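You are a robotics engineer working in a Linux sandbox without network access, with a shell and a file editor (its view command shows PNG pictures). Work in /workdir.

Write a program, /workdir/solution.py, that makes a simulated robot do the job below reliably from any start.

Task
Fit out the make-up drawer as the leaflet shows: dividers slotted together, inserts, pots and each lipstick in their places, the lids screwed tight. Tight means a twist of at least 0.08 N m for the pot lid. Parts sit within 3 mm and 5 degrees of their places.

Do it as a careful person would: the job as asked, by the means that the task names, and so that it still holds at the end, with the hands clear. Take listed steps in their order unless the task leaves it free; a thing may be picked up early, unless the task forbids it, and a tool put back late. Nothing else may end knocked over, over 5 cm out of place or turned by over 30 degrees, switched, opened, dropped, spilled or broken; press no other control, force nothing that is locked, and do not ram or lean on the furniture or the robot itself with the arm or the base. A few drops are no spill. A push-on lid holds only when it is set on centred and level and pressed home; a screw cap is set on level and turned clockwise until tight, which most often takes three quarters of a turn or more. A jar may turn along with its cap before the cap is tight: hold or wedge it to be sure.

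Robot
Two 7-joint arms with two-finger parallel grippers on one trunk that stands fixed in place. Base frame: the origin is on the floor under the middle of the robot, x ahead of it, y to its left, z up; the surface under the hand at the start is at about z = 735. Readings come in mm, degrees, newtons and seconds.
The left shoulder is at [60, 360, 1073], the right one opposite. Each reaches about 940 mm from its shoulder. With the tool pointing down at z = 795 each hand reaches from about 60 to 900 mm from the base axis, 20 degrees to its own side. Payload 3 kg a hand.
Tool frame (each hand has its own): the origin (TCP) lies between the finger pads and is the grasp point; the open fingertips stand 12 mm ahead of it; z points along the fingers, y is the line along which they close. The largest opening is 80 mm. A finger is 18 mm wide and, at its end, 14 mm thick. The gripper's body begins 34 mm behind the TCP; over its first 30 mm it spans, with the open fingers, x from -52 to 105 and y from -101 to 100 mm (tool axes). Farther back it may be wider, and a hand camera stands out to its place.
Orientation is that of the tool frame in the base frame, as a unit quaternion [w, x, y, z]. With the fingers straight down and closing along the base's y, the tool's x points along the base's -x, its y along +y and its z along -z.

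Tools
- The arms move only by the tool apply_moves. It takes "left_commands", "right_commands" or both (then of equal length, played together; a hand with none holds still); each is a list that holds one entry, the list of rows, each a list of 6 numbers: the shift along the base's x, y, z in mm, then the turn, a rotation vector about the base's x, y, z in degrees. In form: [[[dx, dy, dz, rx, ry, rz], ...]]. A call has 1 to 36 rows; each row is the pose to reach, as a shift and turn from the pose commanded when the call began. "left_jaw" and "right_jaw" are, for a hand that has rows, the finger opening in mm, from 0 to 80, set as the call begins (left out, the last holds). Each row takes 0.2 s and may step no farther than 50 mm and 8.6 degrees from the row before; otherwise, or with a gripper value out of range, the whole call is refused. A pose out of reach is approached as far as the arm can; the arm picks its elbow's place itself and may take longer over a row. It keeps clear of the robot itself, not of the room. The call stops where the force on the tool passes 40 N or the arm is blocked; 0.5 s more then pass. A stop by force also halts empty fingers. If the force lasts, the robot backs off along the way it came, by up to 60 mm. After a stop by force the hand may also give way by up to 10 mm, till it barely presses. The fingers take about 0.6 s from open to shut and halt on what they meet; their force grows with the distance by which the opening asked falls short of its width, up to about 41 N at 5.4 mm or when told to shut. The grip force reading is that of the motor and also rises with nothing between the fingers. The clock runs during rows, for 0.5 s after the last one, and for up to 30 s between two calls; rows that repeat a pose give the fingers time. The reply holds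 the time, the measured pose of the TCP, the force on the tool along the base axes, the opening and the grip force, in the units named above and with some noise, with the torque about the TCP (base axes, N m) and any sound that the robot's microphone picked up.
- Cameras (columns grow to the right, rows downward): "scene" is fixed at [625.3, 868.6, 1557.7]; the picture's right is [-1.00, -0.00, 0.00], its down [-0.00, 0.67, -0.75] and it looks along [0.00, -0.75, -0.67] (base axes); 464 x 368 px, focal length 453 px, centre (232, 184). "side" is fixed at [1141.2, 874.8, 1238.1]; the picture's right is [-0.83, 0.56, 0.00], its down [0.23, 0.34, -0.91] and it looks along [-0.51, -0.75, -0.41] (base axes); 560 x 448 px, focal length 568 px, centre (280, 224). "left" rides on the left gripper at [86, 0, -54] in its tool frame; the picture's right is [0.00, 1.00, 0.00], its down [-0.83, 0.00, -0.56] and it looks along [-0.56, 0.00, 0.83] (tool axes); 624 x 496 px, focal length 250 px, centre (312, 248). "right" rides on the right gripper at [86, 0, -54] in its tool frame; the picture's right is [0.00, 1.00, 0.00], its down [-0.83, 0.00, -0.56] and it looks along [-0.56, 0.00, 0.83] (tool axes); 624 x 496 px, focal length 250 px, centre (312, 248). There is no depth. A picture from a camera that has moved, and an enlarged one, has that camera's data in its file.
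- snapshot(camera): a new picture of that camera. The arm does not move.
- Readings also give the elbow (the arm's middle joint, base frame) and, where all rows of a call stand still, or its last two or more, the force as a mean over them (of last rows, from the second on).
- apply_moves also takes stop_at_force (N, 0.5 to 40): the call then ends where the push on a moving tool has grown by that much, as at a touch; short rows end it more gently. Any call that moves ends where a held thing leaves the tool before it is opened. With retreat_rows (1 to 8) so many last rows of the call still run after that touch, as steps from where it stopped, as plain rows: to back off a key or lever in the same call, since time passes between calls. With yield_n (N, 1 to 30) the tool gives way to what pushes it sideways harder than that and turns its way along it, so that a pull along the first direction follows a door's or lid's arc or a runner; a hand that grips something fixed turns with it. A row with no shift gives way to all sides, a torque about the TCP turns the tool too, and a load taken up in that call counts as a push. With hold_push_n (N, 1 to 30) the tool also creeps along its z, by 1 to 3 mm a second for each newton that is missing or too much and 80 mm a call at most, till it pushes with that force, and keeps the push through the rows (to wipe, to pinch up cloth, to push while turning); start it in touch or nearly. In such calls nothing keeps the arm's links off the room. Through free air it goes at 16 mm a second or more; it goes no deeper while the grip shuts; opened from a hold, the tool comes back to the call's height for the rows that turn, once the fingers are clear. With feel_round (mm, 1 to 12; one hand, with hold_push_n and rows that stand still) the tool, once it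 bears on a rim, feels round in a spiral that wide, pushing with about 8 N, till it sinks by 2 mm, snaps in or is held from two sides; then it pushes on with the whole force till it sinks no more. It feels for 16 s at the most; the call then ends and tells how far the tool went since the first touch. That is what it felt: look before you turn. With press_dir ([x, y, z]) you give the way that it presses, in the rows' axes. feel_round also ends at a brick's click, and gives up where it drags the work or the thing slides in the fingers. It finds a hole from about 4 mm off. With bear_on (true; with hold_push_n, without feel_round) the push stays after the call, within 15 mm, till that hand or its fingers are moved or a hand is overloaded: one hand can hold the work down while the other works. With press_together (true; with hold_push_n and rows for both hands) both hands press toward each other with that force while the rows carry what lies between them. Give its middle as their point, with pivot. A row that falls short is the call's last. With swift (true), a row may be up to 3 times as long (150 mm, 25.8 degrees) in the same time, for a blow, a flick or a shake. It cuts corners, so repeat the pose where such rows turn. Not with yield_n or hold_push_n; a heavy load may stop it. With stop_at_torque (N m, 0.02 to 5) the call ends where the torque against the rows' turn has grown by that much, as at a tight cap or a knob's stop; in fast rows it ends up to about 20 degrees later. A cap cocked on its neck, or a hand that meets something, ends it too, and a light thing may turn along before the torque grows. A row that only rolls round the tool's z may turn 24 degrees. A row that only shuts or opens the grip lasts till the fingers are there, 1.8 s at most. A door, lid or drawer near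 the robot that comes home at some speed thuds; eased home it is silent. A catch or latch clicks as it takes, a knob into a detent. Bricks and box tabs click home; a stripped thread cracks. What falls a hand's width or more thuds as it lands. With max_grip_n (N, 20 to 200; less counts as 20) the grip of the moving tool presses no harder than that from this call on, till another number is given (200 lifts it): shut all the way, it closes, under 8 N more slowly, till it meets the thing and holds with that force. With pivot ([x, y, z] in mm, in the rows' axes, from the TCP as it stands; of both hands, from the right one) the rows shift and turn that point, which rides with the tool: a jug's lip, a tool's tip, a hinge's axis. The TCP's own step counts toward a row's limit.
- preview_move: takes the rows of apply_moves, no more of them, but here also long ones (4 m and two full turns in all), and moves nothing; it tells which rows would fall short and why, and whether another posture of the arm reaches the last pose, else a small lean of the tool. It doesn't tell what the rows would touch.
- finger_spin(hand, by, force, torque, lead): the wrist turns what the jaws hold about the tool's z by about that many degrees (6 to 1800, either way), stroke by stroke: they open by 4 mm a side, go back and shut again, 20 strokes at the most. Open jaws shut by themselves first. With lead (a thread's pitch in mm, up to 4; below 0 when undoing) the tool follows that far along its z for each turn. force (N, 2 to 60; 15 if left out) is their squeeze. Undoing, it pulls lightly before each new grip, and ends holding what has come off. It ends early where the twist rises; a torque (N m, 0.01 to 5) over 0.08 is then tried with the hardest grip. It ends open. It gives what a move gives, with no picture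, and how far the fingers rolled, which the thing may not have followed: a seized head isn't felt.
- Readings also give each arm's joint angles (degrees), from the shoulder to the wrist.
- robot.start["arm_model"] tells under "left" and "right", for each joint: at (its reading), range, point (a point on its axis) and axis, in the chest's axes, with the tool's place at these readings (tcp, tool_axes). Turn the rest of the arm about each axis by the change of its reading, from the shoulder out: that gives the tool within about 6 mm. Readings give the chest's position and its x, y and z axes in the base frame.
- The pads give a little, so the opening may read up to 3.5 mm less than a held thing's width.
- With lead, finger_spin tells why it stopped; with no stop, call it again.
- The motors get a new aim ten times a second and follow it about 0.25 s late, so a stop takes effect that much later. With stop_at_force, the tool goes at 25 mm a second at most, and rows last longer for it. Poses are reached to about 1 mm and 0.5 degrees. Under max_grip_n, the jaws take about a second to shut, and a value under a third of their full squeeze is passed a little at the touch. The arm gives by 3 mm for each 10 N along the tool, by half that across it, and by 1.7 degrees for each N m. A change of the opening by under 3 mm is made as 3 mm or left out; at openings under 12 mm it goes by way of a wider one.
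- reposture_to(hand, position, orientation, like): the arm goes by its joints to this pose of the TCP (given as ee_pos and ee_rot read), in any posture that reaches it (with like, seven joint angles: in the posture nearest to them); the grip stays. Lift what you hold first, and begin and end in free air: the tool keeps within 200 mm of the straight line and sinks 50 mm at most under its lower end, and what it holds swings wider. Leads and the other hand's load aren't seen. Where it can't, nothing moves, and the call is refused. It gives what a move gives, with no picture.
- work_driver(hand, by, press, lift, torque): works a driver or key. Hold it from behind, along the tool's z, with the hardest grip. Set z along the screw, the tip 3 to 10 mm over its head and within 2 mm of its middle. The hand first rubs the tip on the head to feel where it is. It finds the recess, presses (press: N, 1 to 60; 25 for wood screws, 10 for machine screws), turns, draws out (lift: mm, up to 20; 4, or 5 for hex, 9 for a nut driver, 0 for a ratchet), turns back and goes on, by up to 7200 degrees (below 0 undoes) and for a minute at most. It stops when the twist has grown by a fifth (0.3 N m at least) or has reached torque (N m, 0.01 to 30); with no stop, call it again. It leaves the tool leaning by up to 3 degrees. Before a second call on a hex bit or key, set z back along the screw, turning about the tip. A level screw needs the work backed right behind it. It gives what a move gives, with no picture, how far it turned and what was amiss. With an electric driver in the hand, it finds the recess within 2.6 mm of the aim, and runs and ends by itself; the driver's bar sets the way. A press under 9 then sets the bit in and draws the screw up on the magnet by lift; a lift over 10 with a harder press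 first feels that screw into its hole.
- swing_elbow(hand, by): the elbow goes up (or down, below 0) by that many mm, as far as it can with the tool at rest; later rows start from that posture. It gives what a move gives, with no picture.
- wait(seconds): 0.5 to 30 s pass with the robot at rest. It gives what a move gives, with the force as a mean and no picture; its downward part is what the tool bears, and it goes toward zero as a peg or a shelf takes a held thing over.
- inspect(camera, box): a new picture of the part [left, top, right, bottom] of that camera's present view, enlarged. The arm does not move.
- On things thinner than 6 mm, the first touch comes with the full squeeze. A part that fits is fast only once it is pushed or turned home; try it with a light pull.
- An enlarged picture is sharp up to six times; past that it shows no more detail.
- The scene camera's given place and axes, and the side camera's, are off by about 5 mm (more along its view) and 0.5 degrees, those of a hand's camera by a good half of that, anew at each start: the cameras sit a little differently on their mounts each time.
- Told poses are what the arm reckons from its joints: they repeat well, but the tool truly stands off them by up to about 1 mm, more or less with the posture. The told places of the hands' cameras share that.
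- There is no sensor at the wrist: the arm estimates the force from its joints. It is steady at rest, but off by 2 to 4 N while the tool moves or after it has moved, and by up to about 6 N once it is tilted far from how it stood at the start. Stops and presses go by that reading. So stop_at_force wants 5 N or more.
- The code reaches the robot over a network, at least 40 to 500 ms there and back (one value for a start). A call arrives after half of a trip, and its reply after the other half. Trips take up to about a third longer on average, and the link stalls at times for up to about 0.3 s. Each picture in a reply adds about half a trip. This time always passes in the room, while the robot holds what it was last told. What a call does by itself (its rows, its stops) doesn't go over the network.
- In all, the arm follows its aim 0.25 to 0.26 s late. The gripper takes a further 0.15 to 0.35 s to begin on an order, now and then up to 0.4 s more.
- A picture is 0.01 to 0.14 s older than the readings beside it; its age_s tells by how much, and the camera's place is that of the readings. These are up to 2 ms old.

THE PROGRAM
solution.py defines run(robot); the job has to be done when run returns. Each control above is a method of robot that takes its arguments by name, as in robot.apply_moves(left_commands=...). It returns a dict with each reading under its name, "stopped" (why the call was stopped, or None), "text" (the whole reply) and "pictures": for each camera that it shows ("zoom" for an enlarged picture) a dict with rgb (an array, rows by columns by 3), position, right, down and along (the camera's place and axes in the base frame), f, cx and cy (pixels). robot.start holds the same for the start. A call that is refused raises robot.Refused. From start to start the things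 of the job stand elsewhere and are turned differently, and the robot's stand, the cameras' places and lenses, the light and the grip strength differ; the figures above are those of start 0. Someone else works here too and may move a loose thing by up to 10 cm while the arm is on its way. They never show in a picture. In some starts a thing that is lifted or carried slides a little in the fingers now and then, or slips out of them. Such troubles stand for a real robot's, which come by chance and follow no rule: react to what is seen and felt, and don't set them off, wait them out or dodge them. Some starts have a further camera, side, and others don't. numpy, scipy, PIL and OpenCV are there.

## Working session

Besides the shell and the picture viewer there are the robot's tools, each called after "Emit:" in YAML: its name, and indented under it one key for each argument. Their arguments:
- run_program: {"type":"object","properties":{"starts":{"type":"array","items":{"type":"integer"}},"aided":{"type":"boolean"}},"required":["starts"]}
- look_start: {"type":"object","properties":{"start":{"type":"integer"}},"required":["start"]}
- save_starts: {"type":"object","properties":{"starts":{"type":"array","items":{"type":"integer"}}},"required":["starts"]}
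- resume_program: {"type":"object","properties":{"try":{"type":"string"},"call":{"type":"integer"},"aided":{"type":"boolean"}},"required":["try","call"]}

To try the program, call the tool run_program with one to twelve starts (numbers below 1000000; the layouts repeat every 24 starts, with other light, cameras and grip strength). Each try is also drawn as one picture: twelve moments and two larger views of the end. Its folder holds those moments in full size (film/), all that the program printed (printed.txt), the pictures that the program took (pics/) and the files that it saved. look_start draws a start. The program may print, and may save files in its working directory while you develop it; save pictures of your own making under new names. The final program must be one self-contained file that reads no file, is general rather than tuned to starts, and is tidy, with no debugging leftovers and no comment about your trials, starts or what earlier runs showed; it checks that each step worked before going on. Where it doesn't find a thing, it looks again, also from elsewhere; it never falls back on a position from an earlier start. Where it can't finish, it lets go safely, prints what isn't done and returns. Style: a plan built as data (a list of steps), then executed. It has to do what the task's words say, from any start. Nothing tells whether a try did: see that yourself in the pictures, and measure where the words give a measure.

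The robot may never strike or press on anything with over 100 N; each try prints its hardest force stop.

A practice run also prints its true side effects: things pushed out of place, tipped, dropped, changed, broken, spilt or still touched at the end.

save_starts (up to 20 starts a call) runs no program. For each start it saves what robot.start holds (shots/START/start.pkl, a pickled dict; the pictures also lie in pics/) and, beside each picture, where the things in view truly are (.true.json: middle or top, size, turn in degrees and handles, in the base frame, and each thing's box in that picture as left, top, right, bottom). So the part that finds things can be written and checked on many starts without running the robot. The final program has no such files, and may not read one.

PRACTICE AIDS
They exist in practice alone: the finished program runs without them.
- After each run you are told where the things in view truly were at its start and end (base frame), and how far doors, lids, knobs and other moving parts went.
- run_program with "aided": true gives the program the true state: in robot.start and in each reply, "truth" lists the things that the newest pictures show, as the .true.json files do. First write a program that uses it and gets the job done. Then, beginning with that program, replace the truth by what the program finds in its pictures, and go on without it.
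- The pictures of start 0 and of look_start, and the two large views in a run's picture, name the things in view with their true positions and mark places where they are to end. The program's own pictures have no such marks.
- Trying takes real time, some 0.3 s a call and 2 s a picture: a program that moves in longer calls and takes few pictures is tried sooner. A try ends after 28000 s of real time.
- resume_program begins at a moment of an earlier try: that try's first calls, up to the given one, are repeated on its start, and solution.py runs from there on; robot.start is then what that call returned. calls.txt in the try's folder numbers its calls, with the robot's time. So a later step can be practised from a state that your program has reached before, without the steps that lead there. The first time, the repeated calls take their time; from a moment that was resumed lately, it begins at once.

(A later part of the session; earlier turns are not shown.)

```bash
cd /workdir; cat src/g_pass.py src/h_job.py src/i_plan.py
```

```text
# ---------------------------------------------------------------- turning things over, from hand to hand

STAND_OFF = 190


def hands_apart(first, second):
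    """Whether two hands can hold a thing with these grips, and come and go, without touching."""
    for grip, other in ((first, second), (second, first)):
        solid, points = hand_shape(round(other.width + 12), True), hand_points(round(grip.width + 12))
        for back, other_back in ((0, 0), (20, 0), (50, 0), (0, 20), (0, 50)):
            if solid.depth(tool_at(np.eye(4), other, other_back), apply(tool_at(np.eye(4), grip, back), points)).max() > -4:
                return False
    return True


class Passer(Handler):
    """Brings a thing that lies the wrong way up into a grip from above by passing it from hand to hand."""

    def meetings(self, thing, ways):
        """Poses of a thing over the table in which two hands can hold it, each from its own side, the easiest first."""
        left, right = (apply(way.grip.pose, [0, 0, -250]) for way in sorted(ways, key=lambda way: -way.arm.sign))
        square_up = twist([0, 0, 0, *Rotation.align_vectors([[0, 1, 0]], [left - right])[0].as_rotvec(degrees=True)])
        rolled = [twist([0, 0, 0, 0, roll, 0]) @ square_up @ frame(*-thing.shape.middle) for roll in range(0, 360, 15)]
        dips = [np.array([(pose @ way.grip.pose)[2, 1:3] for way in ways]) for pose in rolled]
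        rolled = [(pose, dip[:, 1].sum()) for pose, dip in zip(rolled, dips) if abs(dip[:, 0]).max() < 0.8 and dip[:, 1].max() < 0.15]
        options = []
        for x, y in lattice(range(320, 701, 60), range(-480, 481, 60)):
            inside, beside = -gap(square(1, x, y), self.table), gap(square(1, x, y), self.drawer.outline)
            for (pose, dip), turn in itertools.product(rolled * int(inside > 0), range(-45, 46, 15)):
                pose = frame(x, y, TABLE + 130, turn) @ pose
                strain = sum(way.arm.strain(tool_at(pose, way.grip, back), 30) for way in ways for back in (0, STAND_OFF))
                cost = strain + 2 * dip + abs(turn - bearing((x, y))) / 50 + max(0, 3 - inside / 40) + np.clip(1.5 - beside / 40, 0, 1.5)
                options += [(cost, pose)] * int(cost < np.inf)
        for _, pose in sorted(options, key=lambda option: option[0])[:200]:
            hands = [apply(tool_at(pose, way.grip, back), hand_points(80)) for way in ways for back in (0, 60, 120, STAND_OFF)]
            points = np.vstack(hands + [apply(pose, thing.shape.points)])
            if apply(inv(self.leaflet.pose), points)[:, 1].max() < 40:
                for lift in range(-70, 80, 15):
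                    if self.clearance(points + [0, 0, lift], thing) > 22:
                        yield raised(pose, lift)
                        break

    def chain(self, thing, place):
        """The easiest row of grips, in one hand after the other, that ends with a way to a place; None if there is none."""
        tops, sides = top_grips(thing.shape, thing.kind.hold), side_grips(thing.shape, thing.kind.box, thing.kind.period)
        nexts = {arm: [(6 + grip.cost, Way(arm, grip, grip.width + 12)) for grip in sides if grip.pitch == 0] for arm in self.arms}
        for arm, grip in itertools.product(self.arms, tops):
            way = Way(arm, grip, max(grip.width + 12, 13))
            cost, onward = self.onward(thing, way, place) or (9, None)
            if onward or thing.kind not in DIVIDERS:
                nexts[arm].append((grip.cost + cost, way._replace(goal=place.pose)))
        firsts = itertools.islice(self.ways(thing, thing.pose, None, self.takings(thing, thing.pose, sides + tops)), 40)
        order = itertools.count()
        options, unreachable = [(cost, next(order), [way]) for cost, way in firsts], set()
        for _ in range(4000):
            if not options:
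                break
            cost, _, ways = heapq.heappop(options)
            if id(ways[0]) in unreachable or len(ways) > 1 and not hands_apart(ways[-2].grip, ways[-1].grip):
                continue
            if ways[-1].goal is None:
                for more, way in nexts[self.other(ways[-1].arm)]:
                    if len(ways) < 2 or way.goal is not None:
                        heapq.heappush(options, (cost + more, next(order), ways + [way]))
            elif not self.choose(thing, None, [(0, ways[0])]):
                unreachable.add(id(ways[0]))
            elif all(next(self.meetings(thing, pair), None) is not None for pair in zip(ways, ways[1:])):
                log('chain', cost, [(w.arm.side, w.grip.side.round(), w.grip.pose[:3, 3].round(), w.grip.pitch) for w in ways])
                return ways
        return None

    def hand_over(self, thing, way):
        """Pass a held thing to the other hand, which takes it in a given way."""
        giver, taker = thing.way, way.arm
        self.park(taker)
        for pose in itertools.islice(self.meetings(thing, [giver, way]), 12):
            offer, start = pose @ inv(thing.local), tool_at(pose, way.grip, STAND_OFF)
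            if giver.arm.reaches([raised(offer, 60), offer, tool_at(pose, giver.grip, STAND_OFF)]):
                self.route(giver.arm, offer)
                if taker.reaches([start, pose @ way.grip.pose]):
                    break
        else:
            raise Trouble(f'the hands cannot meet to pass on the {thing.kind.name}')
        log('meeting', apply(pose, thing.shape.middle), offer[:3, 2], start[:3, 2])
        self.sight_load(giver.arm, thing, [giver.arm.look(), giver.arm.look(thing.corners)], 0)
        self.route(taker, tool_at(thing.pose, way.grip, STAND_OFF), way.opening)
        try:
            for back in (60, 15):
                taker.go(tool_at(thing.pose, way.grip, way.grip.depth + back), 25)
                pivot = frame(*apply(thing.pose, thing.shape.middle)) @ frame(*-taker.pose[:3, 3]) @ taker.pose
                found = fit(thing.shape, thing.pose, [taker.look(thing.corners)], [2, 2, 1, 1, 1, 1], [4, 4, 0, 0, 0, 0], pivot,
                            self.bodies(thing) + giver.arm.body)
                log('offered', untwist(inv(pivot) @ found.pose @ inv(thing.pose) @ pivot), found.score, found.count)
                if found.score < 0.4:
                    raise Trouble(f'the {thing.kind.name} is not to be seen in the {giver.arm.side} hand')
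                thing.pose = found.pose
            self.close_on(thing, way)
        except Trouble:
            taker.go(tool_at(thing.pose, way.grip, STAND_OFF), 25, way.opening)
            self.park(taker)
            raise
        retreat = frame(*thing.pose[:3, :3] @ giver.grip.side * STAND_OFF) @ giver.arm.pose
        self.take_over(thing, way)
        giver.arm.jaws(giver.grip.width + 12)
        with suppress(FellShort):
            giver.arm.go(retreat, 20)
        self.park(giver.arm)
        self.sight_load(taker, thing, [taker.look(), taker.look(thing.corners)], 0)


# ---------------------------------------------------------------- the job

GENTLE_PUSH, LIGHT_PUSH, FIRM_PUSH, PRESS_OPENING = 6, 10, 24, 20


class Job(Passer):
    """Carries out the steps of the plan. parts holds the things that are in their places, by name."""

    def __init__(self, robot):
        super().__init__(robot)
        self.parts, self.seats, self.done = {}, {}, set()

    def survey_table(self, step):
        self.take_stock()
        self.parts[step.part] = self.drawer

    def place_of(self, step):
        return step.place._replace(host=self.parts[step.place.host])

    def undo(self, part, why):
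        """Count a part as not in its place after all, so that its steps come up again."""
        del self.parts[part]
        self.done = {(action, name) for action, name in self.done if name != part}
        raise Trouble(why)

    # ---- bringing things within reach

    def rack_room(self, pose):
        """How near the rack and its dividers would come to other things at a pose."""
        riders = self.riders(self.rack)
        points = np.vstack([apply(pose @ t.local, t.shape.points) for t in riders] + [apply(pose, self.rack.shape.points)])
        return self.clearance(np.c_[points[:, :2], np.full(len(points), TABLE + 10)], self.rack, *riders)

    def rack_path(self, kind, place):
        """The small slide and turn of the rack that best brings its dividers of a kind within reach, or None."""
        start, options = self.rack.pose, []
        for shift, turn in [(0, 0), *itertools.product(range(-40, 41, 8), range(-24, 25, 8))]:
            path = [start @ frame(0, share * shift, 0, share * turn) for share in np.linspace(0.1, 1, 10)]
            near_home = apart(path[-1], self.rack_home) < 42 and abs(yaw_of(inv(self.rack_home) @ path[-1])) < 25
            if not options or near_home and min(map(self.rack_room, path[1::2])) > 3:
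                self.rack.pose = path[-1]
                cost = max(self.effort(t, t.pose, place) for t in self.riders(self.rack) if t.kind is kind)
                options.append((cost + abs(shift) / 40 + abs(turn) / 24 + 1, path) if options else (cost, None))
                self.rack.pose = start
        return min(options, key=lambda option: option[0])[1]

    def shift_rack(self, path):
        """Move the rack along a path, holding it by a divider."""
        start, riders = self.rack.pose, self.riders(self.rack)
        log('shift rack', untwist(inv(start) @ path[-1]))
        handle = min(riders, key=lambda t: self.effort(t, t.pose, None))
        takings = []
        for cost, way in self.takings(handle, handle.pose, top_grips(handle.shape, handle.kind.hold)):
            end = path[-1] @ handle.local @ way.grip.pose
            if self.clearance(apply(end, hand_points(13)), self.rack, *riders) > 3:
                takings.append((cost + way.arm.strain_below(end), way))
        way = self.choose(handle, None, takings)
        if way is None:
            raise Trouble('the rack is out of reach')
        self.grasp(handle, way)
        arm, grip = way.arm, inv(start) @ way.arm.pose
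        arm.play([pose @ grip for pose in path + path[-1:]], stop_at_force=15)
        self.rack.pose = levelled(arm.pose @ inv(grip), TABLE)
        arm.jaws(way.opening)
        arm.go(raised(arm.pose, 90), 15)
        self.sight_host(arm, self.rack, [arm.look()])

    def rests(self, thing):
        """Places to set a thing aside: free slots for a divider, else spots among the other things with room for the fingers."""
        if thing.kind in DIVIDERS:
            return [Place(self.rack, frame(0, y, RACK_FLOOR), RACK_RIBS) for y in self.free_slots(thing)]
        points = ground(self.drawer.pose[:3, 3], 500, 20, TABLE).reshape(-1, 3)
        outlines = [t.outline for t in self.things if t is not thing and t.carrier is None]
        return [Place(None, frame(x, y, TABLE, yaw), TABLE) for x, y, _ in points if gap(square(1, x, y), self.table) < -30
                and min(gap(disc(50) + [x, y], outline) for outline in outlines) > 0 for yaw in (0, 45)]

    def relay(self, thing, place):
        """Set a thing down where another grip, or the other arm, can take it on to its place."""
        rests = self.rests(thing)
        costs = [self.effort(thing, thing.pose, rest) + self.effort(thing, frame_of(rest.host) @ rest.pose, place) for rest in rests]
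        for k in np.argsort(costs)[:5]:
            if costs[k] < np.inf and (way := self.choose(thing, rests[k])):
                log('relay to', rests[k].pose[:2, 3], costs[k], len(rests))
                self.pick(thing, way)
                self.put(thing, rests[k], way)
                return
        raise Trouble(f'the {thing.kind.name} is out of reach')

    # ---- putting things in

    def supply(self, kind, place):
        """The thing of a kind, not yet used, to take for a place: one that is in the way, else the easiest to carry."""
        self.seek_missing()
        for _ in range(2):
            spare = [t for t in self.things if t.kind is kind and t not in self.parts.values()]
            if spare:
                return min(spare, key=lambda t: len(spare) > 1 and (
                    not self.lies_in(t, place), len(t.failed_grips) // 2, not self.in_the_way(t), self.effort(t, t.pose, place)))
            if not self.seek_everywhere(kind):
                raise Trouble(f'no {kind.name} is to be found')

    def in_the_way(self, thing):
        """Whether a loose thing lies in the drawer or on the rack."""
        return thing.carrier is None and any(gap(thing.outline, t.outline) < 0 for t in (self.drawer, self.rack, *self.riders(self.rack)))

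    def lies_in(self, thing, place):
        """Whether a thing has got into a place, if not all the way."""
        goal = frame_of(place.host) @ place.pose
        off = untwist(inv(nearest_twin(goal, thing.pose, thing.kind.period)) @ thing.pose)
        return norm(off[:2]) < 4 and norm(off[3:]) < 8 and off[2] < max(3, 0.6 * (place.mouth - place.pose[2, 3]))

    def carry(self, thing, place):
        if thing.carrier is self.rack and self.effort(thing, thing.pose, place) > 9:
            if path := self.rack_path(thing.kind, place):
                self.shift_rack(path)
        way = self.choose(thing, place)
        if way is None:
            if tilt_of(thing.pose) < 20:
                self.relay(thing, place)
            elif way := self.turn_over(thing, place):
                return self.put(thing, place, way)
            way = self.choose(thing, place)
        if way is None:
            raise Trouble(f'the {thing.kind.name} is out of reach')
        self.pick(thing, way)
        self.put(thing, place, way)

    def turn_over(self, thing, place):
        """Get a thing that has fallen over into a grip from above. Gives the way on to its place, or sets it down upright."""
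        ways = self.chain(thing, place)
        if ways is None:
            raise Trouble(f'the fingers cannot get at the {thing.kind.name}')
        self.pick(thing, ways[0])
        for way in ways[1:]:
            self.hand_over(thing, way)
        if onward := self.onward(thing, thing.way, place):
            return onward[1]
        return self.set_aside(thing)

    def press_home(self, divider, seat):
        """Push a divider down into its grooves and notches, and feel that it is down."""
        arm, tool = self.reach_down(apply(seat, [0, 0, DIVIDER_HEIGHT]), 0, divider)
        self.travel(arm, raised(tool, 55), 0)
        self.sight_host(arm, self.drawer, [arm.look()])
        high = self.touch(arm, tool, 12, 55)
        log('pressed', high)
        if 1.5 <= high < 19:
            high = self.touch(arm, tool, 25, high + 5)
            log('pressed', high)
        arm.go(raised(tool, 55), 15)
        if high >= 1.5:
            self.lose(divider)

    def confirm(self, thing, place):
        """See that a thing sits in its place."""
        seat = nearest_twin(place.host.pose @ place.pose, thing.pose, thing.kind.period)
        arm = min(self.arms, key=lambda arm: norm(arm.pose[:3, 3] - seat[:3, 3]))
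        thing.hand_to(place.host)
        thing.pose = seat
        if norm(arm.pose[:3, 3] - seat[:3, 3]) > 120:
            self.glance(self.nearest_arm(seat[:3, 3]), seat[:3, 3], TABLE + 130)
        views = [arm.look(), arm.look(thing.corners)]
        self.sight_host(arm, self.drawer, views)
        spans = [0, 0, 0, 0, 0, 0] if thing.kind in DIVIDERS else [3, 3, 0, 0, 0, 4]
        found = fit(thing.shape, thing.pose, views, [2, 2, 0.7, 0.3, 0.3, 3], spans, others=self.bodies(thing))
        log('check', thing.kind.name, untwist(inv(thing.pose) @ found.pose), found.score, found.count)
        if found.score < 0.55:
            self.lose(thing)

    def fit_in(self, step):
        place = self.place_of(step)
        thing = self.supply(step.kind, place)
        if not self.lies_in(thing, place):
            self.carry(thing, place)
        if thing.kind in DIVIDERS:
            self.press_home(thing, self.drawer.pose @ place.pose)
        self.confirm(thing, place)
        self.parts[step.part], self.seats[step.part] = thing, place.pose

    # ---- screwing lids tight

    def stroke_for(self, lid):
        """The length, the arm, the first heading and the pitch of a long clockwise stroke on top of a lid."""
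        top, best = np.r_[lid.pose[:2, 3], TABLE + FLOOR + LID_SEATED + LID_HEIGHT], (0, None)
        skin = hand_points(PRESS_OPENING)
        for pitch, arm in itertools.product((0, 7, -7, 14, -14, 17, 20), sorted(self.arms, key=lambda arm: arm.pose[2, 3] > HIGH)):
            headings = bearing(top - arm.shoulder) + np.sort(arm.sign * np.arange(*arm.roll_range, 8))[::-1]
            tools = [pressing(top, heading, pitch) for heading in headings]
            free = [arm.strain_below(tool) < np.inf and self.clearance(apply(tool, skin), lid, lid.carrier) > -0.5 for tool in tools]
            for ok, run in itertools.groupby(zip(headings, free), key=lambda pair: pair[1]):
                run = [heading for heading, _ in run]
                if ok and run[0] - run[-1] - 8 > best[0]:
                    best = (min(run[0] - run[-1] - 8, 280), arm, run[0] - 4, pitch)
            if best[0] >= 70:
                break
        if best[0] < 24:
            raise Trouble('the lid is out of reach')
        return best

    def over_lid(self, step, whole=False):
        """Hover over a lid and see where its pot stands. Gives the arm, the tool's pose on the lid and the room to turn."""
        lid = self.parts[step.part]
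        pot = lid.carrier
        length, arm, heading, pitch = self.stroke_for(lid)
        heading -= 0 if whole else min(length / 2 - 12, 40)
        self.travel(arm, raised(pressing(apply(lid.pose, [0, 0, LID_HEIGHT]), heading, pitch), 28), PRESS_OPENING)
        self.sight_host(arm, self.drawer, [arm.look()])
        views = [arm.look(np.vstack([pot.corners, lid.corners]))]
        found = fit(pot.shape.plus(lid.shape, lid.local), levelled(pot.pose, TABLE + FLOOR), views, [2, 2, 0.3, 0, 0, 3],
                    [5, 5, 0, 0, 0, 7], others=self.bodies(lid, pot))
        log('pot', untwist(inv(self.drawer.pose @ step.place.pose) @ nearest_twin(found.pose, self.drawer.pose, 90)), found.score, found.count)
        if found.score < 0.35:
            raise Trouble('the lid is not to be seen on its pot')
        pot.pose = found.pose
        return arm, pressing(apply(lid.pose, [0, 0, LID_HEIGHT]), heading, pitch), length

    def turn_lid(self, step, arm, turn, push):
        self.rub(arm, self.parts[step.part].pose[:2, 3], (self.drawer.pose @ step.place.pose)[:2, 3], turn, push)

    def screw_down(self, step):
        """Turn a lid clockwise under a light push until it sinks no further."""
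        lid, heights, total, push = self.parts[step.part], [], 0, LIGHT_PUSH
        while push < FIRM_PUSH and total < 2500:
            arm, tool, length = self.over_lid(step, whole=True)
            height = lid.local[2, 3] + self.touch(arm, tool)
            log('height', total, height)
            earlier = [before for turned, before in heights if turned <= total - 250]
            heights.append((total, height))
            lid.local = frame(z=max(height - length * THREAD / 360, LID_SEATED))
            if earlier and earlier[-1] - height < 0.55:
                if height < LID_SEATED + 1.5:
                    arm.go(raised(arm.pose, 30), 10)
                    return
                push, heights = push + 6, heights[-1:]
            self.turn_lid(step, arm, -length, push)
            total += length
        self.undo(step.part, 'the lid does not take the thread')

    def tighten(self, step):
        """Wind a seated lid up in short strokes under a firm push, with which the fingertips slip only when it is tight."""
        for _ in range(4):
            arm, tool, _ = self.over_lid(step)
            self.touch(arm, tool)
            self.turn_lid(step, arm, -22, FIRM_PUSH)

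    def centre(self, step):
        """Draw a closed pot back to the middle of its cell, with a push too gentle to loosen the lid."""
        pot = self.parts[step.part].carrier
        for _ in range(6):
            arm, tool, _ = self.over_lid(step)
            goal = nearest_twin(self.drawer.pose @ step.place.pose, pot.pose, 90)
            turn = yaw_of(inv(pot.pose) @ goal)
            if apart(goal, pot.pose) < 1.5 and abs(turn) < 2.5:
                return
            self.touch(arm, tool)
            self.turn_lid(step, arm, turn, GENTLE_PUSH)
        raise Trouble('the pot does not stay in the middle of its cell')

    def look_over(self, step):
        """See once more that all the parts sit in their places, and bring up the steps again for those that do not."""
        middle = self.drawer.pose[:3, 3]
        arm = self.nearest_arm(middle)
        views = [view for turn in (-70, 0, 70) for view in self.glance(arm, middle, TABLE + 150, turn, self.drawer.corners)]
        self.sight_host(arm, self.drawer, views)
        for part, thing in list(self.parts.items())[1:]:
            found = refit(thing.shape, thing.pose, views, self.bodies(thing), 3)
            seat = nearest_twin(thing.carrier.pose @ self.seats[part], found.pose, thing.kind.period)
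            log('FINAL', part, untwist(inv(seat) @ found.pose)[[0, 1, 5]], round(float(found.score), 2), found.count, untwist(inv(found.pose) @ fit(thing.shape, found.pose, views, [2, 2, 2, 1, 1, 2], others=self.bodies(thing)).pose)[2:5])
            if found.score > 0.5 and self.riders(thing):
                thing.pose = found.pose
            if found.count > 60 and found.score < 0.3 and not self.riders(thing):
                self.forget(thing)
                self.undo(part, f'the {part} is not in its place')
            if thing.kind is POT and found.score > 0.5 and (apart(seat, found.pose) > 2.3 or abs(yaw_of(inv(seat) @ found.pose)) > 4):
                self.done -= {(Job.centre, name) for name, lid in self.parts.items() if lid.carrier is thing}

    # ---- the frame around the steps

    def set_aside(self, thing):
        """Put a held thing down at the nearest resting place."""
        rests = sorted(self.rests(thing), key=lambda rest: apart(frame_of(rest.host) @ rest.pose, thing.pose))
        for rest in rests[:40]:
            if onward := self.onward(thing, thing.way, rest):
                self.put(thing, rest, onward[1])
                return

    def clear_hands(self):
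        """Set down whatever a hand still holds, and raise the hands."""
        for arm in self.arms:
            thing = self.load(arm)
            if thing and arm.jaws(0) > 1.5:
                with suppress(Trouble, self.robot.Refused):
                    self.set_aside(thing)
            if thing and thing.carrier is arm:
                with suppress(Trouble, self.robot.Refused):
                    if arm.width > 1.5 and thing.origin[0] is arm:
                        self.travel(arm, raised(thing.origin[1], 25))
                    if arm.width > 1.5:
                        arm.feel(raised(arm.pose, TABLE - 3 - thing.corners[:, 2].min()))
                arm.jaws(max(thing.way.grip.width + 6, 13))
                log('LET GO', thing.kind.name, thing.pose[:3, 3] - [0, 0, TABLE])
                self.forget(thing)
            if arm.pose[2, 3] < TABLE + 140:
                arm.play(arm.line(arm.pose, at_height(arm.pose, TABLE + 150), 12))

    def attempt(self, step, again):
        """Try a step once, and leave the hands free if it goes wrong."""
        try:
            if again and self.parts:
                self.check_drawer()
            step.action(self, step)
            self.done.add((step.action, step.part))
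        except (Trouble, self.robot.Refused) as trouble:
            print(f'{step.part}: {trouble}')
            log('TROUBLE', step.part, trouble)
            self.clear_hands()


# ---------------------------------------------------------------- the plan, in the leaflet's order

# needs: the parts that have to be in their places before the step.
Step = namedtuple('Step', 'action part needs kind place', defaults=((), None, None))
ATTEMPTS = 10


def grooves(x, y, yaw, aside, drop=0):
    return Place('drawer', frame(x, y, FLOOR, yaw), RIM, aside, drop)


def cell(x, y):
    return Place('drawer', frame(x, y, FLOOR), GRID, (-2.5 * np.sign(x) * (abs(x) > 90), -2.5 * np.sign(y)))


def hole(x, y):
    return Place('lipstick stand', frame(x, y, 12 if y > 0 else 6), 40 if y > 0 else 33)


LONGS = {'back long divider': 32, 'front long divider': -32}
SHORTS = {'left short divider': -64, 'middle short divider': 0, 'right short divider': 64}
INSERTS = ((CADDY, -32, -64), (PAD, 32, 0), (STAND, -32, 64))
LIPSTICKS = ((RED, -13.5, -13.5), (ORANGE, 13.5, -13.5), (BLACK, -13.5, 13.5), (BLUE, 13.5, 13.5))
CORNERS = {'back left': (-96, 64), 'back right': (96, 64), 'front left': (-96, -64), 'front right': (96, -64)}
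PLAN = [
    Step(Job.survey_table, 'drawer'),
    *[Step(Job.fit_in, part, ['drawer'], LONG, grooves(0, y, 0, (0, 8))) for part, y in LONGS.items()],
    # A short divider is let go just before the notches interlock, so that it can find its own way into them.
    *[Step(Job.fit_in, part, LONGS, SHORT, grooves(x, 0, 90, (8, 0), 15)) for part, x in SHORTS.items()],
    *[Step(Job.fit_in, kind.name, SHORTS, kind, cell(x, y)) for kind, x, y in INSERTS],
    *[Step(Job.fit_in, kind.name, [STAND.name], kind, hole(x, y)) for kind, x, y in LIPSTICKS],
    *[Step(Job.fit_in, f'{corner} pot', SHORTS, POT, cell(*xy)) for corner, xy in CORNERS.items()],
    *[step for corner, xy in CORNERS.items() for step in (
        Step(Job.fit_in, f'{corner} lid', [f'{corner} pot'], LID, Place(f'{corner} pot', frame(z=LID_RESTING), POT_HEIGHT)),
        *[Step(action, f'{corner} lid', [f'{corner} lid'], LID, cell(*xy)) for action in (Job.screw_down, Job.tighten, Job.centre)])],
    Step(Job.look_over, 'drawer', ['drawer']),
]


def run(robot):
    job, attempts = Job(robot), [0] * len(PLAN)
    while True:
        left = [k for k, step in enumerate(PLAN) if (step.action, step.part) not in job.done]
        ready = [k for k in left if attempts[k] < ATTEMPTS and all(part in job.parts for part in PLAN[k].needs)]
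        if not ready:
            break
        job.attempt(PLAN[ready[0]], attempts[ready[0]] > 0)
        attempts[ready[0]] += 1
    for arm in job.arms:
        with suppress(Trouble, robot.Refused):
            job.park(arm)
    print('Not done: ' + ', '.join(dict.fromkeys(PLAN[k].part for k in left)) if left else 'The drawer is fitted out.')
```

```bash
cd /workdir; cat src/d_detect.py src/d_locate.py; cat x_dev.py x_run.py rep.sh mkres.py mkpic.py show.py
```

```text
# ---------------------------------------------------------------- finding things

def ground(centre, half, step, z):
    """A level square grid of points around a centre."""
    ticks = np.arange(-int(half / step), int(half / step) + 1) * step
    x, y = np.meshgrid(centre[0] + ticks, centre[1] + ticks)
    return np.dstack([x, y, np.full(x.shape, z)])


def summits(score, count, spacing):
    """Indices of the highest peaks of a map that lie at least so many cells apart."""
    score, found = score.copy(), []
    rows, columns = np.indices(score.shape)
    for _ in range(count):
        i = np.unravel_index(score.argmax(), score.shape)
        found.append(i)
        score[np.hypot(rows - i[0], columns - i[1]) < spacing] = -np.inf
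    return found


def spot_drawer(view):
    """The best fit of the drawer in one picture, tried wherever a pale rim encloses a dark patch of the right size."""
    pale = cv2.morphologyEx(cv2.GaussianBlur(view.rgb.min(2), (0, 0), 0.7), cv2.MORPH_CLOSE, np.ones((3, 3)))
    guesses = []
    for level in range(40, 220, 12):
        dark = cv2.morphologyEx((pale < level).astype(np.uint8), cv2.MORPH_OPEN, np.ones((5, 5)))
        for contour in cv2.findContours(dark, cv2.RETR_LIST, cv2.CHAIN_APPROX_NONE)[0]:
            if len(contour) > 80:
                patch = view.meets(contour[:, 0], TABLE + RIM)[:, :2].astype(np.float32)
                (x, y), (a, b), angle = cv2.minAreaRect(patch)
                guess = frame(x, y, TABLE, angle + 90 * (b > a))
                if 170 < max(a, b) < 280 and 110 < min(a, b) < 215 and cv2.contourArea(patch) > 0.75 * a * b:
                    guesses.append((a * b, guess))
    fits, tried = [Fit(np.eye(4), 0.0, 0)], []
    for _, guess in sorted(guesses, key=lambda g: -g[0]):
        if all(apart(guess, other) > 15 for other in tried):
            tried.append(guess)
            fits += [fit(DRAWER.shape, guess @ frame(yaw=turn), [view], [10, 10, 5, 0, 0, 5], spans=[36, 36, 0, 0, 0, 6],
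                         reaches=(5, 3, 2, 2)) for turn in (0, 180)]
    return max(fits, key=lambda f: f.score * (f.count > 300))


def white_of(views, drawer):
    """The colour that the drawer's white rim has in a camera's pictures."""
    rim = apply(drawer, [(x, y, RIM) for x in (-132, 132) for y in range(-90, 91, 10)])
    samples = [pixels(v.rgb, v.project(rim)[None])[0][v.shows(rim)] for v in views]
    return np.median(np.vstack(samples + [[210, 210, 210]]), 0)


def colour_map(views, colour, grid, others):
    """How much each point of a level grid has a colour, as a mean over the views that show it."""
    total, weights, coarse = 0, 0.2, grid[2::5, 2::5]
    corners = np.array([(0, 0), (-1, 0), (-1, -1), (0, -1)]) % len(grid)
    for view in views:
        seen = view.shows(coarse.reshape(-1, 3), others).reshape(coarse.shape[:2])
        if seen.any():
            weight = seen * np.minimum(1, 400 / norm(coarse - view.eye, axis=2)) ** 2
            weight = cv2.resize(weight.astype(np.float32), grid.shape[:2])
            warp = cv2.getPerspectiveTransform(view.project(grid[tuple(corners.T)], -np.inf).astype(np.float32),
                                               corners[:, ::-1].astype(np.float32))
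            total += weight * cv2.warpPerspective(view.likeness(colour), warp, grid.shape[:2])
            weights += weight
    return total / weights + np.zeros(grid.shape[:2], np.float32)


def scan(kind, views, centre, half, step, yaws, count, taken, others):
    """The poses around a centre where a kind's marks match best, with their scores, keeping off the taken outlines."""
    margin = step * int(max(abs(m[2]).max() for m in kind.marks) * 1.42 / step + 1)
    grid = ground(centre, half + margin, step, TABLE)
    layers = {(colour, z): colour_map(views, colour, grid + [0, 0, z], others) for colour, z in {m[:2] for m in kind.marks}}
    scores, pad = np.zeros((len(yaws), len(grid), len(grid)), np.float32), int(margin / step)
    for score, yaw in zip(scores, yaws):
        for colour, z, points, weight in kind.marks:
            kernel = np.zeros((2 * pad + 1, 2 * pad + 1), np.float32)
            columns, rows = np.rint(points @ frame(yaw=yaw)[:2, :2].T / step).astype(int).T + pad
            np.add.at(kernel, (rows, columns), weight / len(points))
            score += cv2.filter2D(layers[colour, z], -1, kernel)
    best = scores.max(0)
    for outline in taken:
        cv2.fillConvexPoly(best, np.rint((outline - grid[0, 0, :2]) / step).astype(np.int32), -1)
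    best[norm(grid[..., :2] - centre[:2], axis=2) > half] = -1
    return [(frame(*grid[i][:2], TABLE, yaws[scores[:, i[0], i[1]].argmax()]), best[i])
            for i in summits(best, count, 0.7 * margin / step)]


def runs_crosswise(pose, views):
    """Whether the rolls on top of the pad run along the y of this pose."""
    top = apply(pose, ground((0, 0), 20, 2.0, 35))
    patches = [pixels(view.tone, view.project(top)).mean(2) for view in views]
    return sum(p.mean(0).std() - p.mean(1).std() for p in patches) > 0


def settle(kind, pose, views, others=()):
    """The best edge fit of an upright thing whose place is roughly known and whose turn is not."""
    corners = apply(pose, kind.shape.corners)
    views = sorted((v for v in views if v.shows(corners, others).mean() > 0.2), key=lambda v: norm(v.eye - corners.mean(0)))[:5]
    fits = [fit(kind.shape, pose @ frame(yaw=yaw), views, [3, 3, 0, 0, 0, 5], [6, 6, 0, 0, 0, 10], others=others)
            for yaw in range(0, kind.period or 1, 18)]
    found = max(fits, key=lambda f: f.score)
    if kind is PAD and runs_crosswise(found.pose, views):
        return fit(kind.shape, found.pose @ frame(yaw=90), views, [3, 3, 0, 0, 0, 5], others=others)
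    return found


# ---------------------------------------------------------------- finding a thing however it lies

class Trace:
    """What a view tells of a body that is not among the known ones: the odds that each pixel shows each of its coats."""

    def __init__(self, view, coats, bodies):
        size = np.array(view.rgb.shape[1::-1]) // 4
        table = view.meets(lattice(range(size[1]), range(size[0]))[:, ::-1] * 4 + 1.5, TABLE)
        solids = [solid.moved(pose) for shape, pose in view.blockers + bodies for solid in shape.solids]
        fronts = np.array([np.zeros(len(table))] + [solid.front(table, view.eye) for solid in solids])
        labels = fronts.argmax(0).reshape(size[::-1])
        self.view, self.size, self.points = view, size, table + fronts.max(0)[:, None] * (view.eye - table)
        self.depth, self.odds = view.local(self.points)[:, 2], []
        window = min(int(15 * view.focal / np.median(self.depth)), 49) * 2 + 1
        for colour, share, _, _ in coats:
            like = cv2.resize(view.likeness(colour), tuple(size), interpolation=cv2.INTER_AREA)
            on_table = cv2.medianBlur((255 * like * (labels == 0)).astype(np.uint8), window) / 255
            on_bodies = np.array(ndimage.mean(like, labels, np.unique(labels)))[np.searchsorted(np.unique(labels), labels)]
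            usual = np.where(labels, on_bodies, on_table).clip(0.07, share)
            self.odds.append((like * np.log(share / usual) + (1 - like) * np.log((1 - share) / (1 - usual))).ravel())

    def rate(self, points, weights, coated):
        """The weighted odds for each of many sets of points. coated tells which of the points have each coat."""
        q = (points - self.view.eye.astype(np.float32)) @ self.view.pose[:3, :3].astype(np.float32)
        u, v = ((q[..., k] * self.view.focal / np.maximum(q[..., 2], 1) + self.view.centre[k] + 0.5) / 4 for k in (0, 1))
        inside = (u > 0) & (u < self.size[0]) & (v > 0) & (v < self.size[1])
        index = inside * (v.astype(int) * self.size[0] + u.astype(int))
        weights = weights * (inside & (q[..., 2] < self.depth[index] + 3))
        return sum((odds[index] * weights) @ which for odds, which in zip(self.odds, coated))


class Relief:
    """The heights of the table and the known bodies around a centre."""

    def __init__(self, centre, half, bodies):
        self.origin, self.heights = centre[:2] - half, np.full((int(2 * half),) * 2, TABLE, np.float32)
        solids = [apply(pose, solid.corners) for shape, pose in bodies for solid in shape.solids]
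        for corners in sorted(solids, key=lambda corners: corners[:, 2].max()):
            cv2.fillConvexPoly(self.heights, np.rint(hull(corners) - self.origin).astype(np.int32), corners[:, 2].max())

    def gap(self, points):
        """How far each set of points can sink before it lies on something."""
        columns, rows = (np.clip(points[..., k] - self.origin[k], 0, len(self.heights) - 1).astype(int) for k in (0, 1))
        return (points[..., 2] - self.heights[rows, columns]).min(-1)


def lean_of(pose):
    """The rotation vector that lays the side of a thing that is most nearly on top level."""
    up = max(np.vstack([pose[:3, :3].T, -pose[:3, :3].T]), key=lambda axis: axis[2])
    return Rotation.align_vectors([[0, 0, 1]], [up])[0].as_rotvec(degrees=True)


def merit_of(found):
    return (found.score - 0.35) * found.count ** 0.5


def refit(shape, pose, views, others, span=4):
    """Fit a thing anew near a pose, letting it slide and turn over the ground only."""
    turn = np.degrees(2 * span / shape.size.max())
    return fit(shape.plain, pose, views, [3, 3, 0, 0, 0, 5], [span, span, 0, 0, 0, turn], frame(*apply(pose, shape.middle)), others)


def polish(kind, pose, views, others):
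    """Fit a thing freely near a pose, trying it rolled a little, and a divider also with its notches on the other edge."""
    shape, middle = kind.shape.plain, frame(*kind.shape.middle)
    if kind in DIVIDERS:
        spans, turns = [8, 3, 3, 0, 0, 0], [(roll, 0, 0) for roll in (0, 180, -24, -12, 12, 24)]
    else:
        spans, turns = [3, 3, 3, 0, 0, 0], [(0, 0, 0), *10 * np.eye(3), *-10 * np.eye(3)]
    best = Fit(pose, 0, 0)
    for _ in range(4):
        starts = [best.pose @ middle @ twist([0, 0, 0, *turn]) for turn in turns]
        found = max((fit(shape, start @ inv(middle), views, [3, 3, 3, 6, 6, 6], spans, start, others) for start in starts), key=merit_of)
        if best.count and merit_of(found) < merit_of(best) + 0.3:
            break
        best = found
    return best


class Hunt:
    """The search around a centre for a thing that may lie any way up, on the table or on other things."""

    def __init__(self, kind, views, bodies, centre, half):
        self.kind, self.shape, self.views, self.bodies = kind, kind.shape, views, bodies
        skin, self.areas = kind.shape.skin
        self.skin, self.coated = skin - kind.shape.middle, [(coat.low <= skin[:, 2]) & (skin[:, 2] < coat.high) for coat in kind.coats]
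        self.traces = [Trace(view, kind.coats, bodies) for view in views]
        self.relief = Relief(centre, half + kind.shape.size.max(), bodies)
        seeds = np.vstack([trace.points[trace.odds[0] > 0.5] for trace in self.traces])
        self.seeds = seeds[norm(seeds[:, :2] - centre[:2], axis=1) < half + kind.shape.size.max() / 2]

    def spread(self, turns, middles):
        return (self.skin @ turns.transpose(0, 2, 1) + middles[:, None]).astype(np.float32)

    def rate(self, turns, middles):
        """How well the thing covers patches of its colours, and rests on something, in each of many poses."""
        points, total = self.spread(turns, middles), 0
        for trace in self.traces:
            sight = np.einsum('nij,ni->nj', turns, middles - trace.view.eye)
            total += trace.rate(points, abs(sight) @ self.areas.T, self.coated) / norm(sight, axis=1)
        return total / self.areas.sum(0).max() / len(self.traces) - 0.01 * np.minimum(abs(self.relief.gap(points)), 10)

    def rating(self, pose):
        return self.rate(pose[None, :3, :3], apply(pose, [self.shape.middle]))[0]

    def guesses(self, count=3000):
        """For each side that the thing may lie on, the pose that rates best, the best of them first."""
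        random, found = np.random.default_rng(len(self.seeds)), []
        levers = np.sqrt((self.skin ** 2).sum(1).mean() - (self.skin ** 2).mean(0))
        for face in FACES if len(self.seeds) else []:
            lean = Rotation.from_rotvec(random.normal(0, 0.35, (count, 3)) * [1, 1, 0] * (random.random((count, 1)) < 0.5))
            turns = (lean * Rotation.from_rotvec(random.random((count, 1)) * [0, 0, 2 * np.pi])).as_matrix() @ face[:3, :3]
            middles = random.choice(self.seeds, count) - np.einsum('nij,nj->ni', turns, random.choice(self.skin, count))
            middles[:, 2] -= self.relief.gap(self.spread(turns, middles))
            for step in np.geomspace(5, 0.5, 18):
                best = np.argsort(-self.rate(turns, middles))[:40].repeat(12)
                moves = random.normal(0, step, (len(best), 6)) * (random.random((len(best), 6)) < 0.6)
                moves[::12] = 0
                middles = middles[best] + np.einsum('nij,nj->ni', turns[best], moves[:, :3])
                turns = turns[best] @ Rotation.from_rotvec(0.7 * moves[:, 3:] / levers).as_matrix()
            found.append(np.eye(4))
            found[-1][:3, :3], found[-1][:3, 3] = turns[0], middles[0] - turns[0] @ self.shape.middle
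        return sorted(found, key=self.rating, reverse=True)

    def level_out(self, pose):
        """A pose turned about the body's middle till it lies level, and set on what is under it."""
        pivot = frame(*apply(pose, self.shape.middle))
        turned = twist([0, 0, 0, *lean_of(pose)]) @ inv(pivot) @ pose
        core = apply(pivot @ np.diag([0.8, 0.8, 1, 1]) @ turned, self.shape.skin[0])
        return raised(pivot @ turned, -self.relief.gap(core))

    def locate(self, hunches):
        """The best edge fit near the guesses or as in one of the hunches."""
        shape, middle, guesses = self.shape, frame(*self.shape.middle), self.guesses()
        least = max([0.05] + [0.6 * self.rating(pose) for pose in guesses])
        yaws = range(0, self.kind.period or 1, 90 if np.ptp(shape.size[:2]) < 3 else 180)
        starts = [pose @ middle @ flip @ frame(yaw=yaw) @ inv(middle) for pose in guesses for flip in FACES[:2] for yaw in yaws]
        starts = [pose for pose in starts if self.rating(pose) > least]
        free = [fit(shape.plain, start, self.views, [3, 3, 3, 6, 6, 6], None, start @ middle, self.bodies, reaches=(4, 3, 2, 1.2, 0.8))
                for start in starts]
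        free += [polish(self.kind, found.pose, self.views, self.bodies) for found in sorted(free, key=merit_of)[-3:]]
        level = [self.level_out(pose) for pose in starts + [f.pose for f in free] if norm(lean_of(pose)) < 20]
        fits = [(0.04, refit(shape, pose, self.views, self.bodies)) for pose in level + hunches]
        fits += [(-0.1 * (norm(lean_of(f.pose)) < 6), f) for f in free] + [(0, Fit(np.eye(4), 0, 0))]
        return max(fits, key=lambda pair: merit_of(pair[1]) + pair[0] * pair[1].count ** 0.5)[1]
import resource, pickle, time, traceback, base64
LOG=open('log.txt','w'); REC=[]; CALLS=[0]
def log(*a):
    f=lambda x: np.array2string(np.asarray(x,float),precision=2,suppress_small=True,max_line_width=200) if isinstance(x,(np.ndarray,float,np.floating)) else str(x)
    LOG.write(f'[{CALLS[0]}/{len(REC)}] '+' '.join(f(x) for x in a)+'\n'); LOG.flush()
class Counting:
    def __init__(s,r): s._r=r; s.start=r.start; s.Refused=r.Refused
    def __getattr__(s,n):
        g=getattr(s._r,n)
        def call(**k):
            CALLS[0]+=1; r=g(**k)
            if not isinstance(r,dict): return r
            if r.get('stopped') and 'as was asked' not in str(r['stopped']): log('   stopped:',str(r['stopped'])[:160])
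            for key in r:
                if 'sound' in key or 'heard' in key: log('   sound:',r[key])
            s.last=r
            for line in str(r['text'] if isinstance(r,dict) else '').splitlines():
                if any(w in line.lower() for w in ('sound','heard','microphone','crack','thud','click')): log('   TEXT:',line[:200])
            return r
        return call
SCENE=[None]
def state_of(sc):
    idx=lambda c: c.side if isinstance(c,Arm) else sc.things.index(c) if c in sc.things else None
    return dict(things=[(t.kind.name,t.local,idx(t.carrier)) for t in sc.things],gripped=[getattr(t,'gripped',None) for t in sc.things],done=[(a.__name__,p) for a,p in getattr(sc,'done',())],parts={n:sc.things.index(t) for n,t in getattr(sc,'parts',{}).items() if t in sc.things},extra={k:getattr(sc,k,None) for k in ('table','rack_home')},arms=[dict(mount=a.mount,white=a.white,camera=a.camera,shoulder=a.shoulder,roll_range=a.roll_range,pose=a.pose,width=a.width) for a in sc.arms])
_look=Arm.look
def look(self,points=None):
    v=_look(self,points)
    REC.append(dict(jpg=cv2.imencode('.jpg',v.rgb,[1,97])[1],told=v.told,pose=v.pose,white=v.white,f=v.focal,centre=v.centre,tool=self.pose,width=self.width,side=self.side,call=CALLS[0],state=state_of(SCENE[0]) if SCENE[0] else None)); return v
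Arm.look=look
MARKS={}
def mark(sc,name): MARKS[name]=(CALLS[0],state_of(sc)); log('== mark',name)
def restore(cls,robot,st):
    sc=cls.__new__(cls); sc.robot=robot; sc.arms=[]; sc.things=[]
    for side,d in zip(('left','right'),st['arms']):
        a=Arm.__new__(Arm); a.robot=robot; a.side=side; a.sign=1 if side=='left' else -1; a.__dict__.update(d); a.parking=tool_pose(346,525*a.sign,1100,0); a.easy_joints=[10,-17,8,135,3,62,17]; a.stray=np.zeros(3); a.moves=0
        if robot is not None:
            r=robot.wait(seconds=0.5); a.note(r); a.lens=View(robot.snapshot(camera=side)['pictures'][side])
        sc.arms.append(a)
    K={k.name:k for k in globals().values() if isinstance(k,Kind)}
    for n,l,c in st['things']: sc.add(K[n],l)
    for t,(n,l,c) in zip(sc.things,st['things']):
        t.carrier=None if c is None else sc.arms[c=='right'] if isinstance(c,str) else sc.things[c]; t.local=l
    one=lambda k: next((t for t in sc.things if t.kind is k),None)
    sc.drawer,sc.leaflet,sc.rack=one(DRAWER),one(LEAFLET),one(RACK)
    sc.seats={s.part:s.place.pose for s in PLAN if s.action is Job.fit_in}; sc.missing=[]; sc.parts={n:sc.things[i] for n,i in st.get('parts',{}).items()}; sc.__dict__.update(st.get('extra',{}))
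    for t,g in zip(sc.things,st.get('gripped',[])): t.gripped=g
    sc.done={(getattr(Job,a),p) for a,p in st.get('done',[])}
    return sc
def dump(): pickle.dump(dict(rec=REC,marks=MARKS),open('rec.pkl','wb'))
def run(robot):
    t0=time.time(); G=globals(); left=[]
    try:
        job=restore(Job,Counting(robot),STATE) if 'STATE' in G else Job(Counting(robot)); SCENE[0]=job
        attempts=[0]*len(PLAN)
        if 'STATE' in G and not job.done: job.done={(s.action,s.part) for s in PLAN[:FIRST]}
        while True:
            left=[k for k,step in enumerate(PLAN[:G.get('LAST',99)]) if (step.action,step.part) not in job.done]
            ready=[k for k in left if attempts[k]<G.get("TRIES",8) and all(part in job.parts for part in PLAN[k].needs)]
            if not ready: break
            n=ready[0]; attempts[n]+=1
            if attempts[n]==1: mark(job,f's{n}')
            log('#### STEP',n,PLAN[n].part,PLAN[n].action.__name__,'cpu',round(time.process_time()),'MB',resource.getrusage(0).ru_maxrss//1024,round(time.time()-t0))
            job.attempt(PLAN[n],attempts[n]>1)
        mark(job,'end')
        for arm in job.arms: job.park(arm)
    except Exception: log(traceback.format_exc()); print('CRASH')
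    print('left',left,'calls',CALLS[0],'pics',len(REC),'time',round(time.time()-t0),'cpu',round(time.process_time()),'MB',resource.getrusage(0).ru_maxrss//1024); dump()
#!/bin/bash
# rep.sh RUNPREFIX: short report of each log
for d in runs/$1_start*; do echo "== $d $(grep -c RETRY $d/log.txt) retries, $(grep -c SLID $d/log.txt) slid"; grep -E "TROUBLE|UNWIND|LET GO|\] sought|chain|stopped|TEXT|Trace|Error|relay|nudge" $d/log.txt | sed 's/; the commanded pose.*//; s/(the readings.*//; s/ in rack.*//' | cut -c1-${2:-150} | head -${3:-30}; done
"""mkres.py run step [last] [tail]: solution.py that restores the state before a step; prints the call to resume from"""
import sys,pickle,base64,subprocess
run,n=sys.argv[1],sys.argv[2]; rest=sys.argv[3:]
d=pickle.load(open(f'/workdir/runs/{run}/rec.pkl','rb')); call,st=d['marks']['s'+n if n.isdigit() else n]
last=[f'LAST={a}\n' for a in rest if a.isdigit()]; tail=[a for a in rest if not a.isdigit()] or ['/workdir/x_run.py']
open('/workdir/tmp/_state.py','w').write(f'STATE=pickle.loads(base64.b64decode({base64.b64encode(pickle.dumps(st))!r}))\nCALLS[0]={call}\nFIRST={n if n.isdigit() else 0}\n'+''.join(last))
subprocess.run(['python3','/workdir/mk.py','/workdir/x_dev.py','/workdir/tmp/_state.py']+tail); print('resume',run,'call',call)
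"""mkpic.py run pic call first last [tails]: like mkres, with the state known at a picture"""
import sys,pickle,base64,subprocess
run,pic,call,first,last=sys.argv[1:6]
st=pickle.load(open(f'/workdir/runs/{run}/rec.pkl','rb'))['rec'][int(pic)]['state']
open('/workdir/tmp/_state.py','w').write(f'STATE=pickle.loads(base64.b64decode({base64.b64encode(pickle.dumps(st))!r}))\nCALLS[0]={call}\nFIRST={first}\nLAST={last}\n')
subprocess.run(['python3','/workdir/mk.py','/workdir/x_dev.py','/workdir/tmp/_state.py']+sys.argv[6:]+['/workdir/x_run.py'])
"""show.py run scale names i j k ... : pictures i with the state known at that picture"""
from dev import *; S=load()
from mont import montage
run,scale,names=sys.argv[1],float(sys.argv[2]),sys.argv[3]
d,view,scene=load_rec(S,run)
ims=[]
for a in sys.argv[4:]:
    i=int(a); v=view(i); im=draw(S,scene(i),v,None if names=='all' else names.split(',')); cv2.putText(im,a,(5,20),0,.7,(0,255,255),2); ims.append(im)
montage(ims,2 if len(ims)<5 else 3,'/workdir/tmp/a.png',scale)
```

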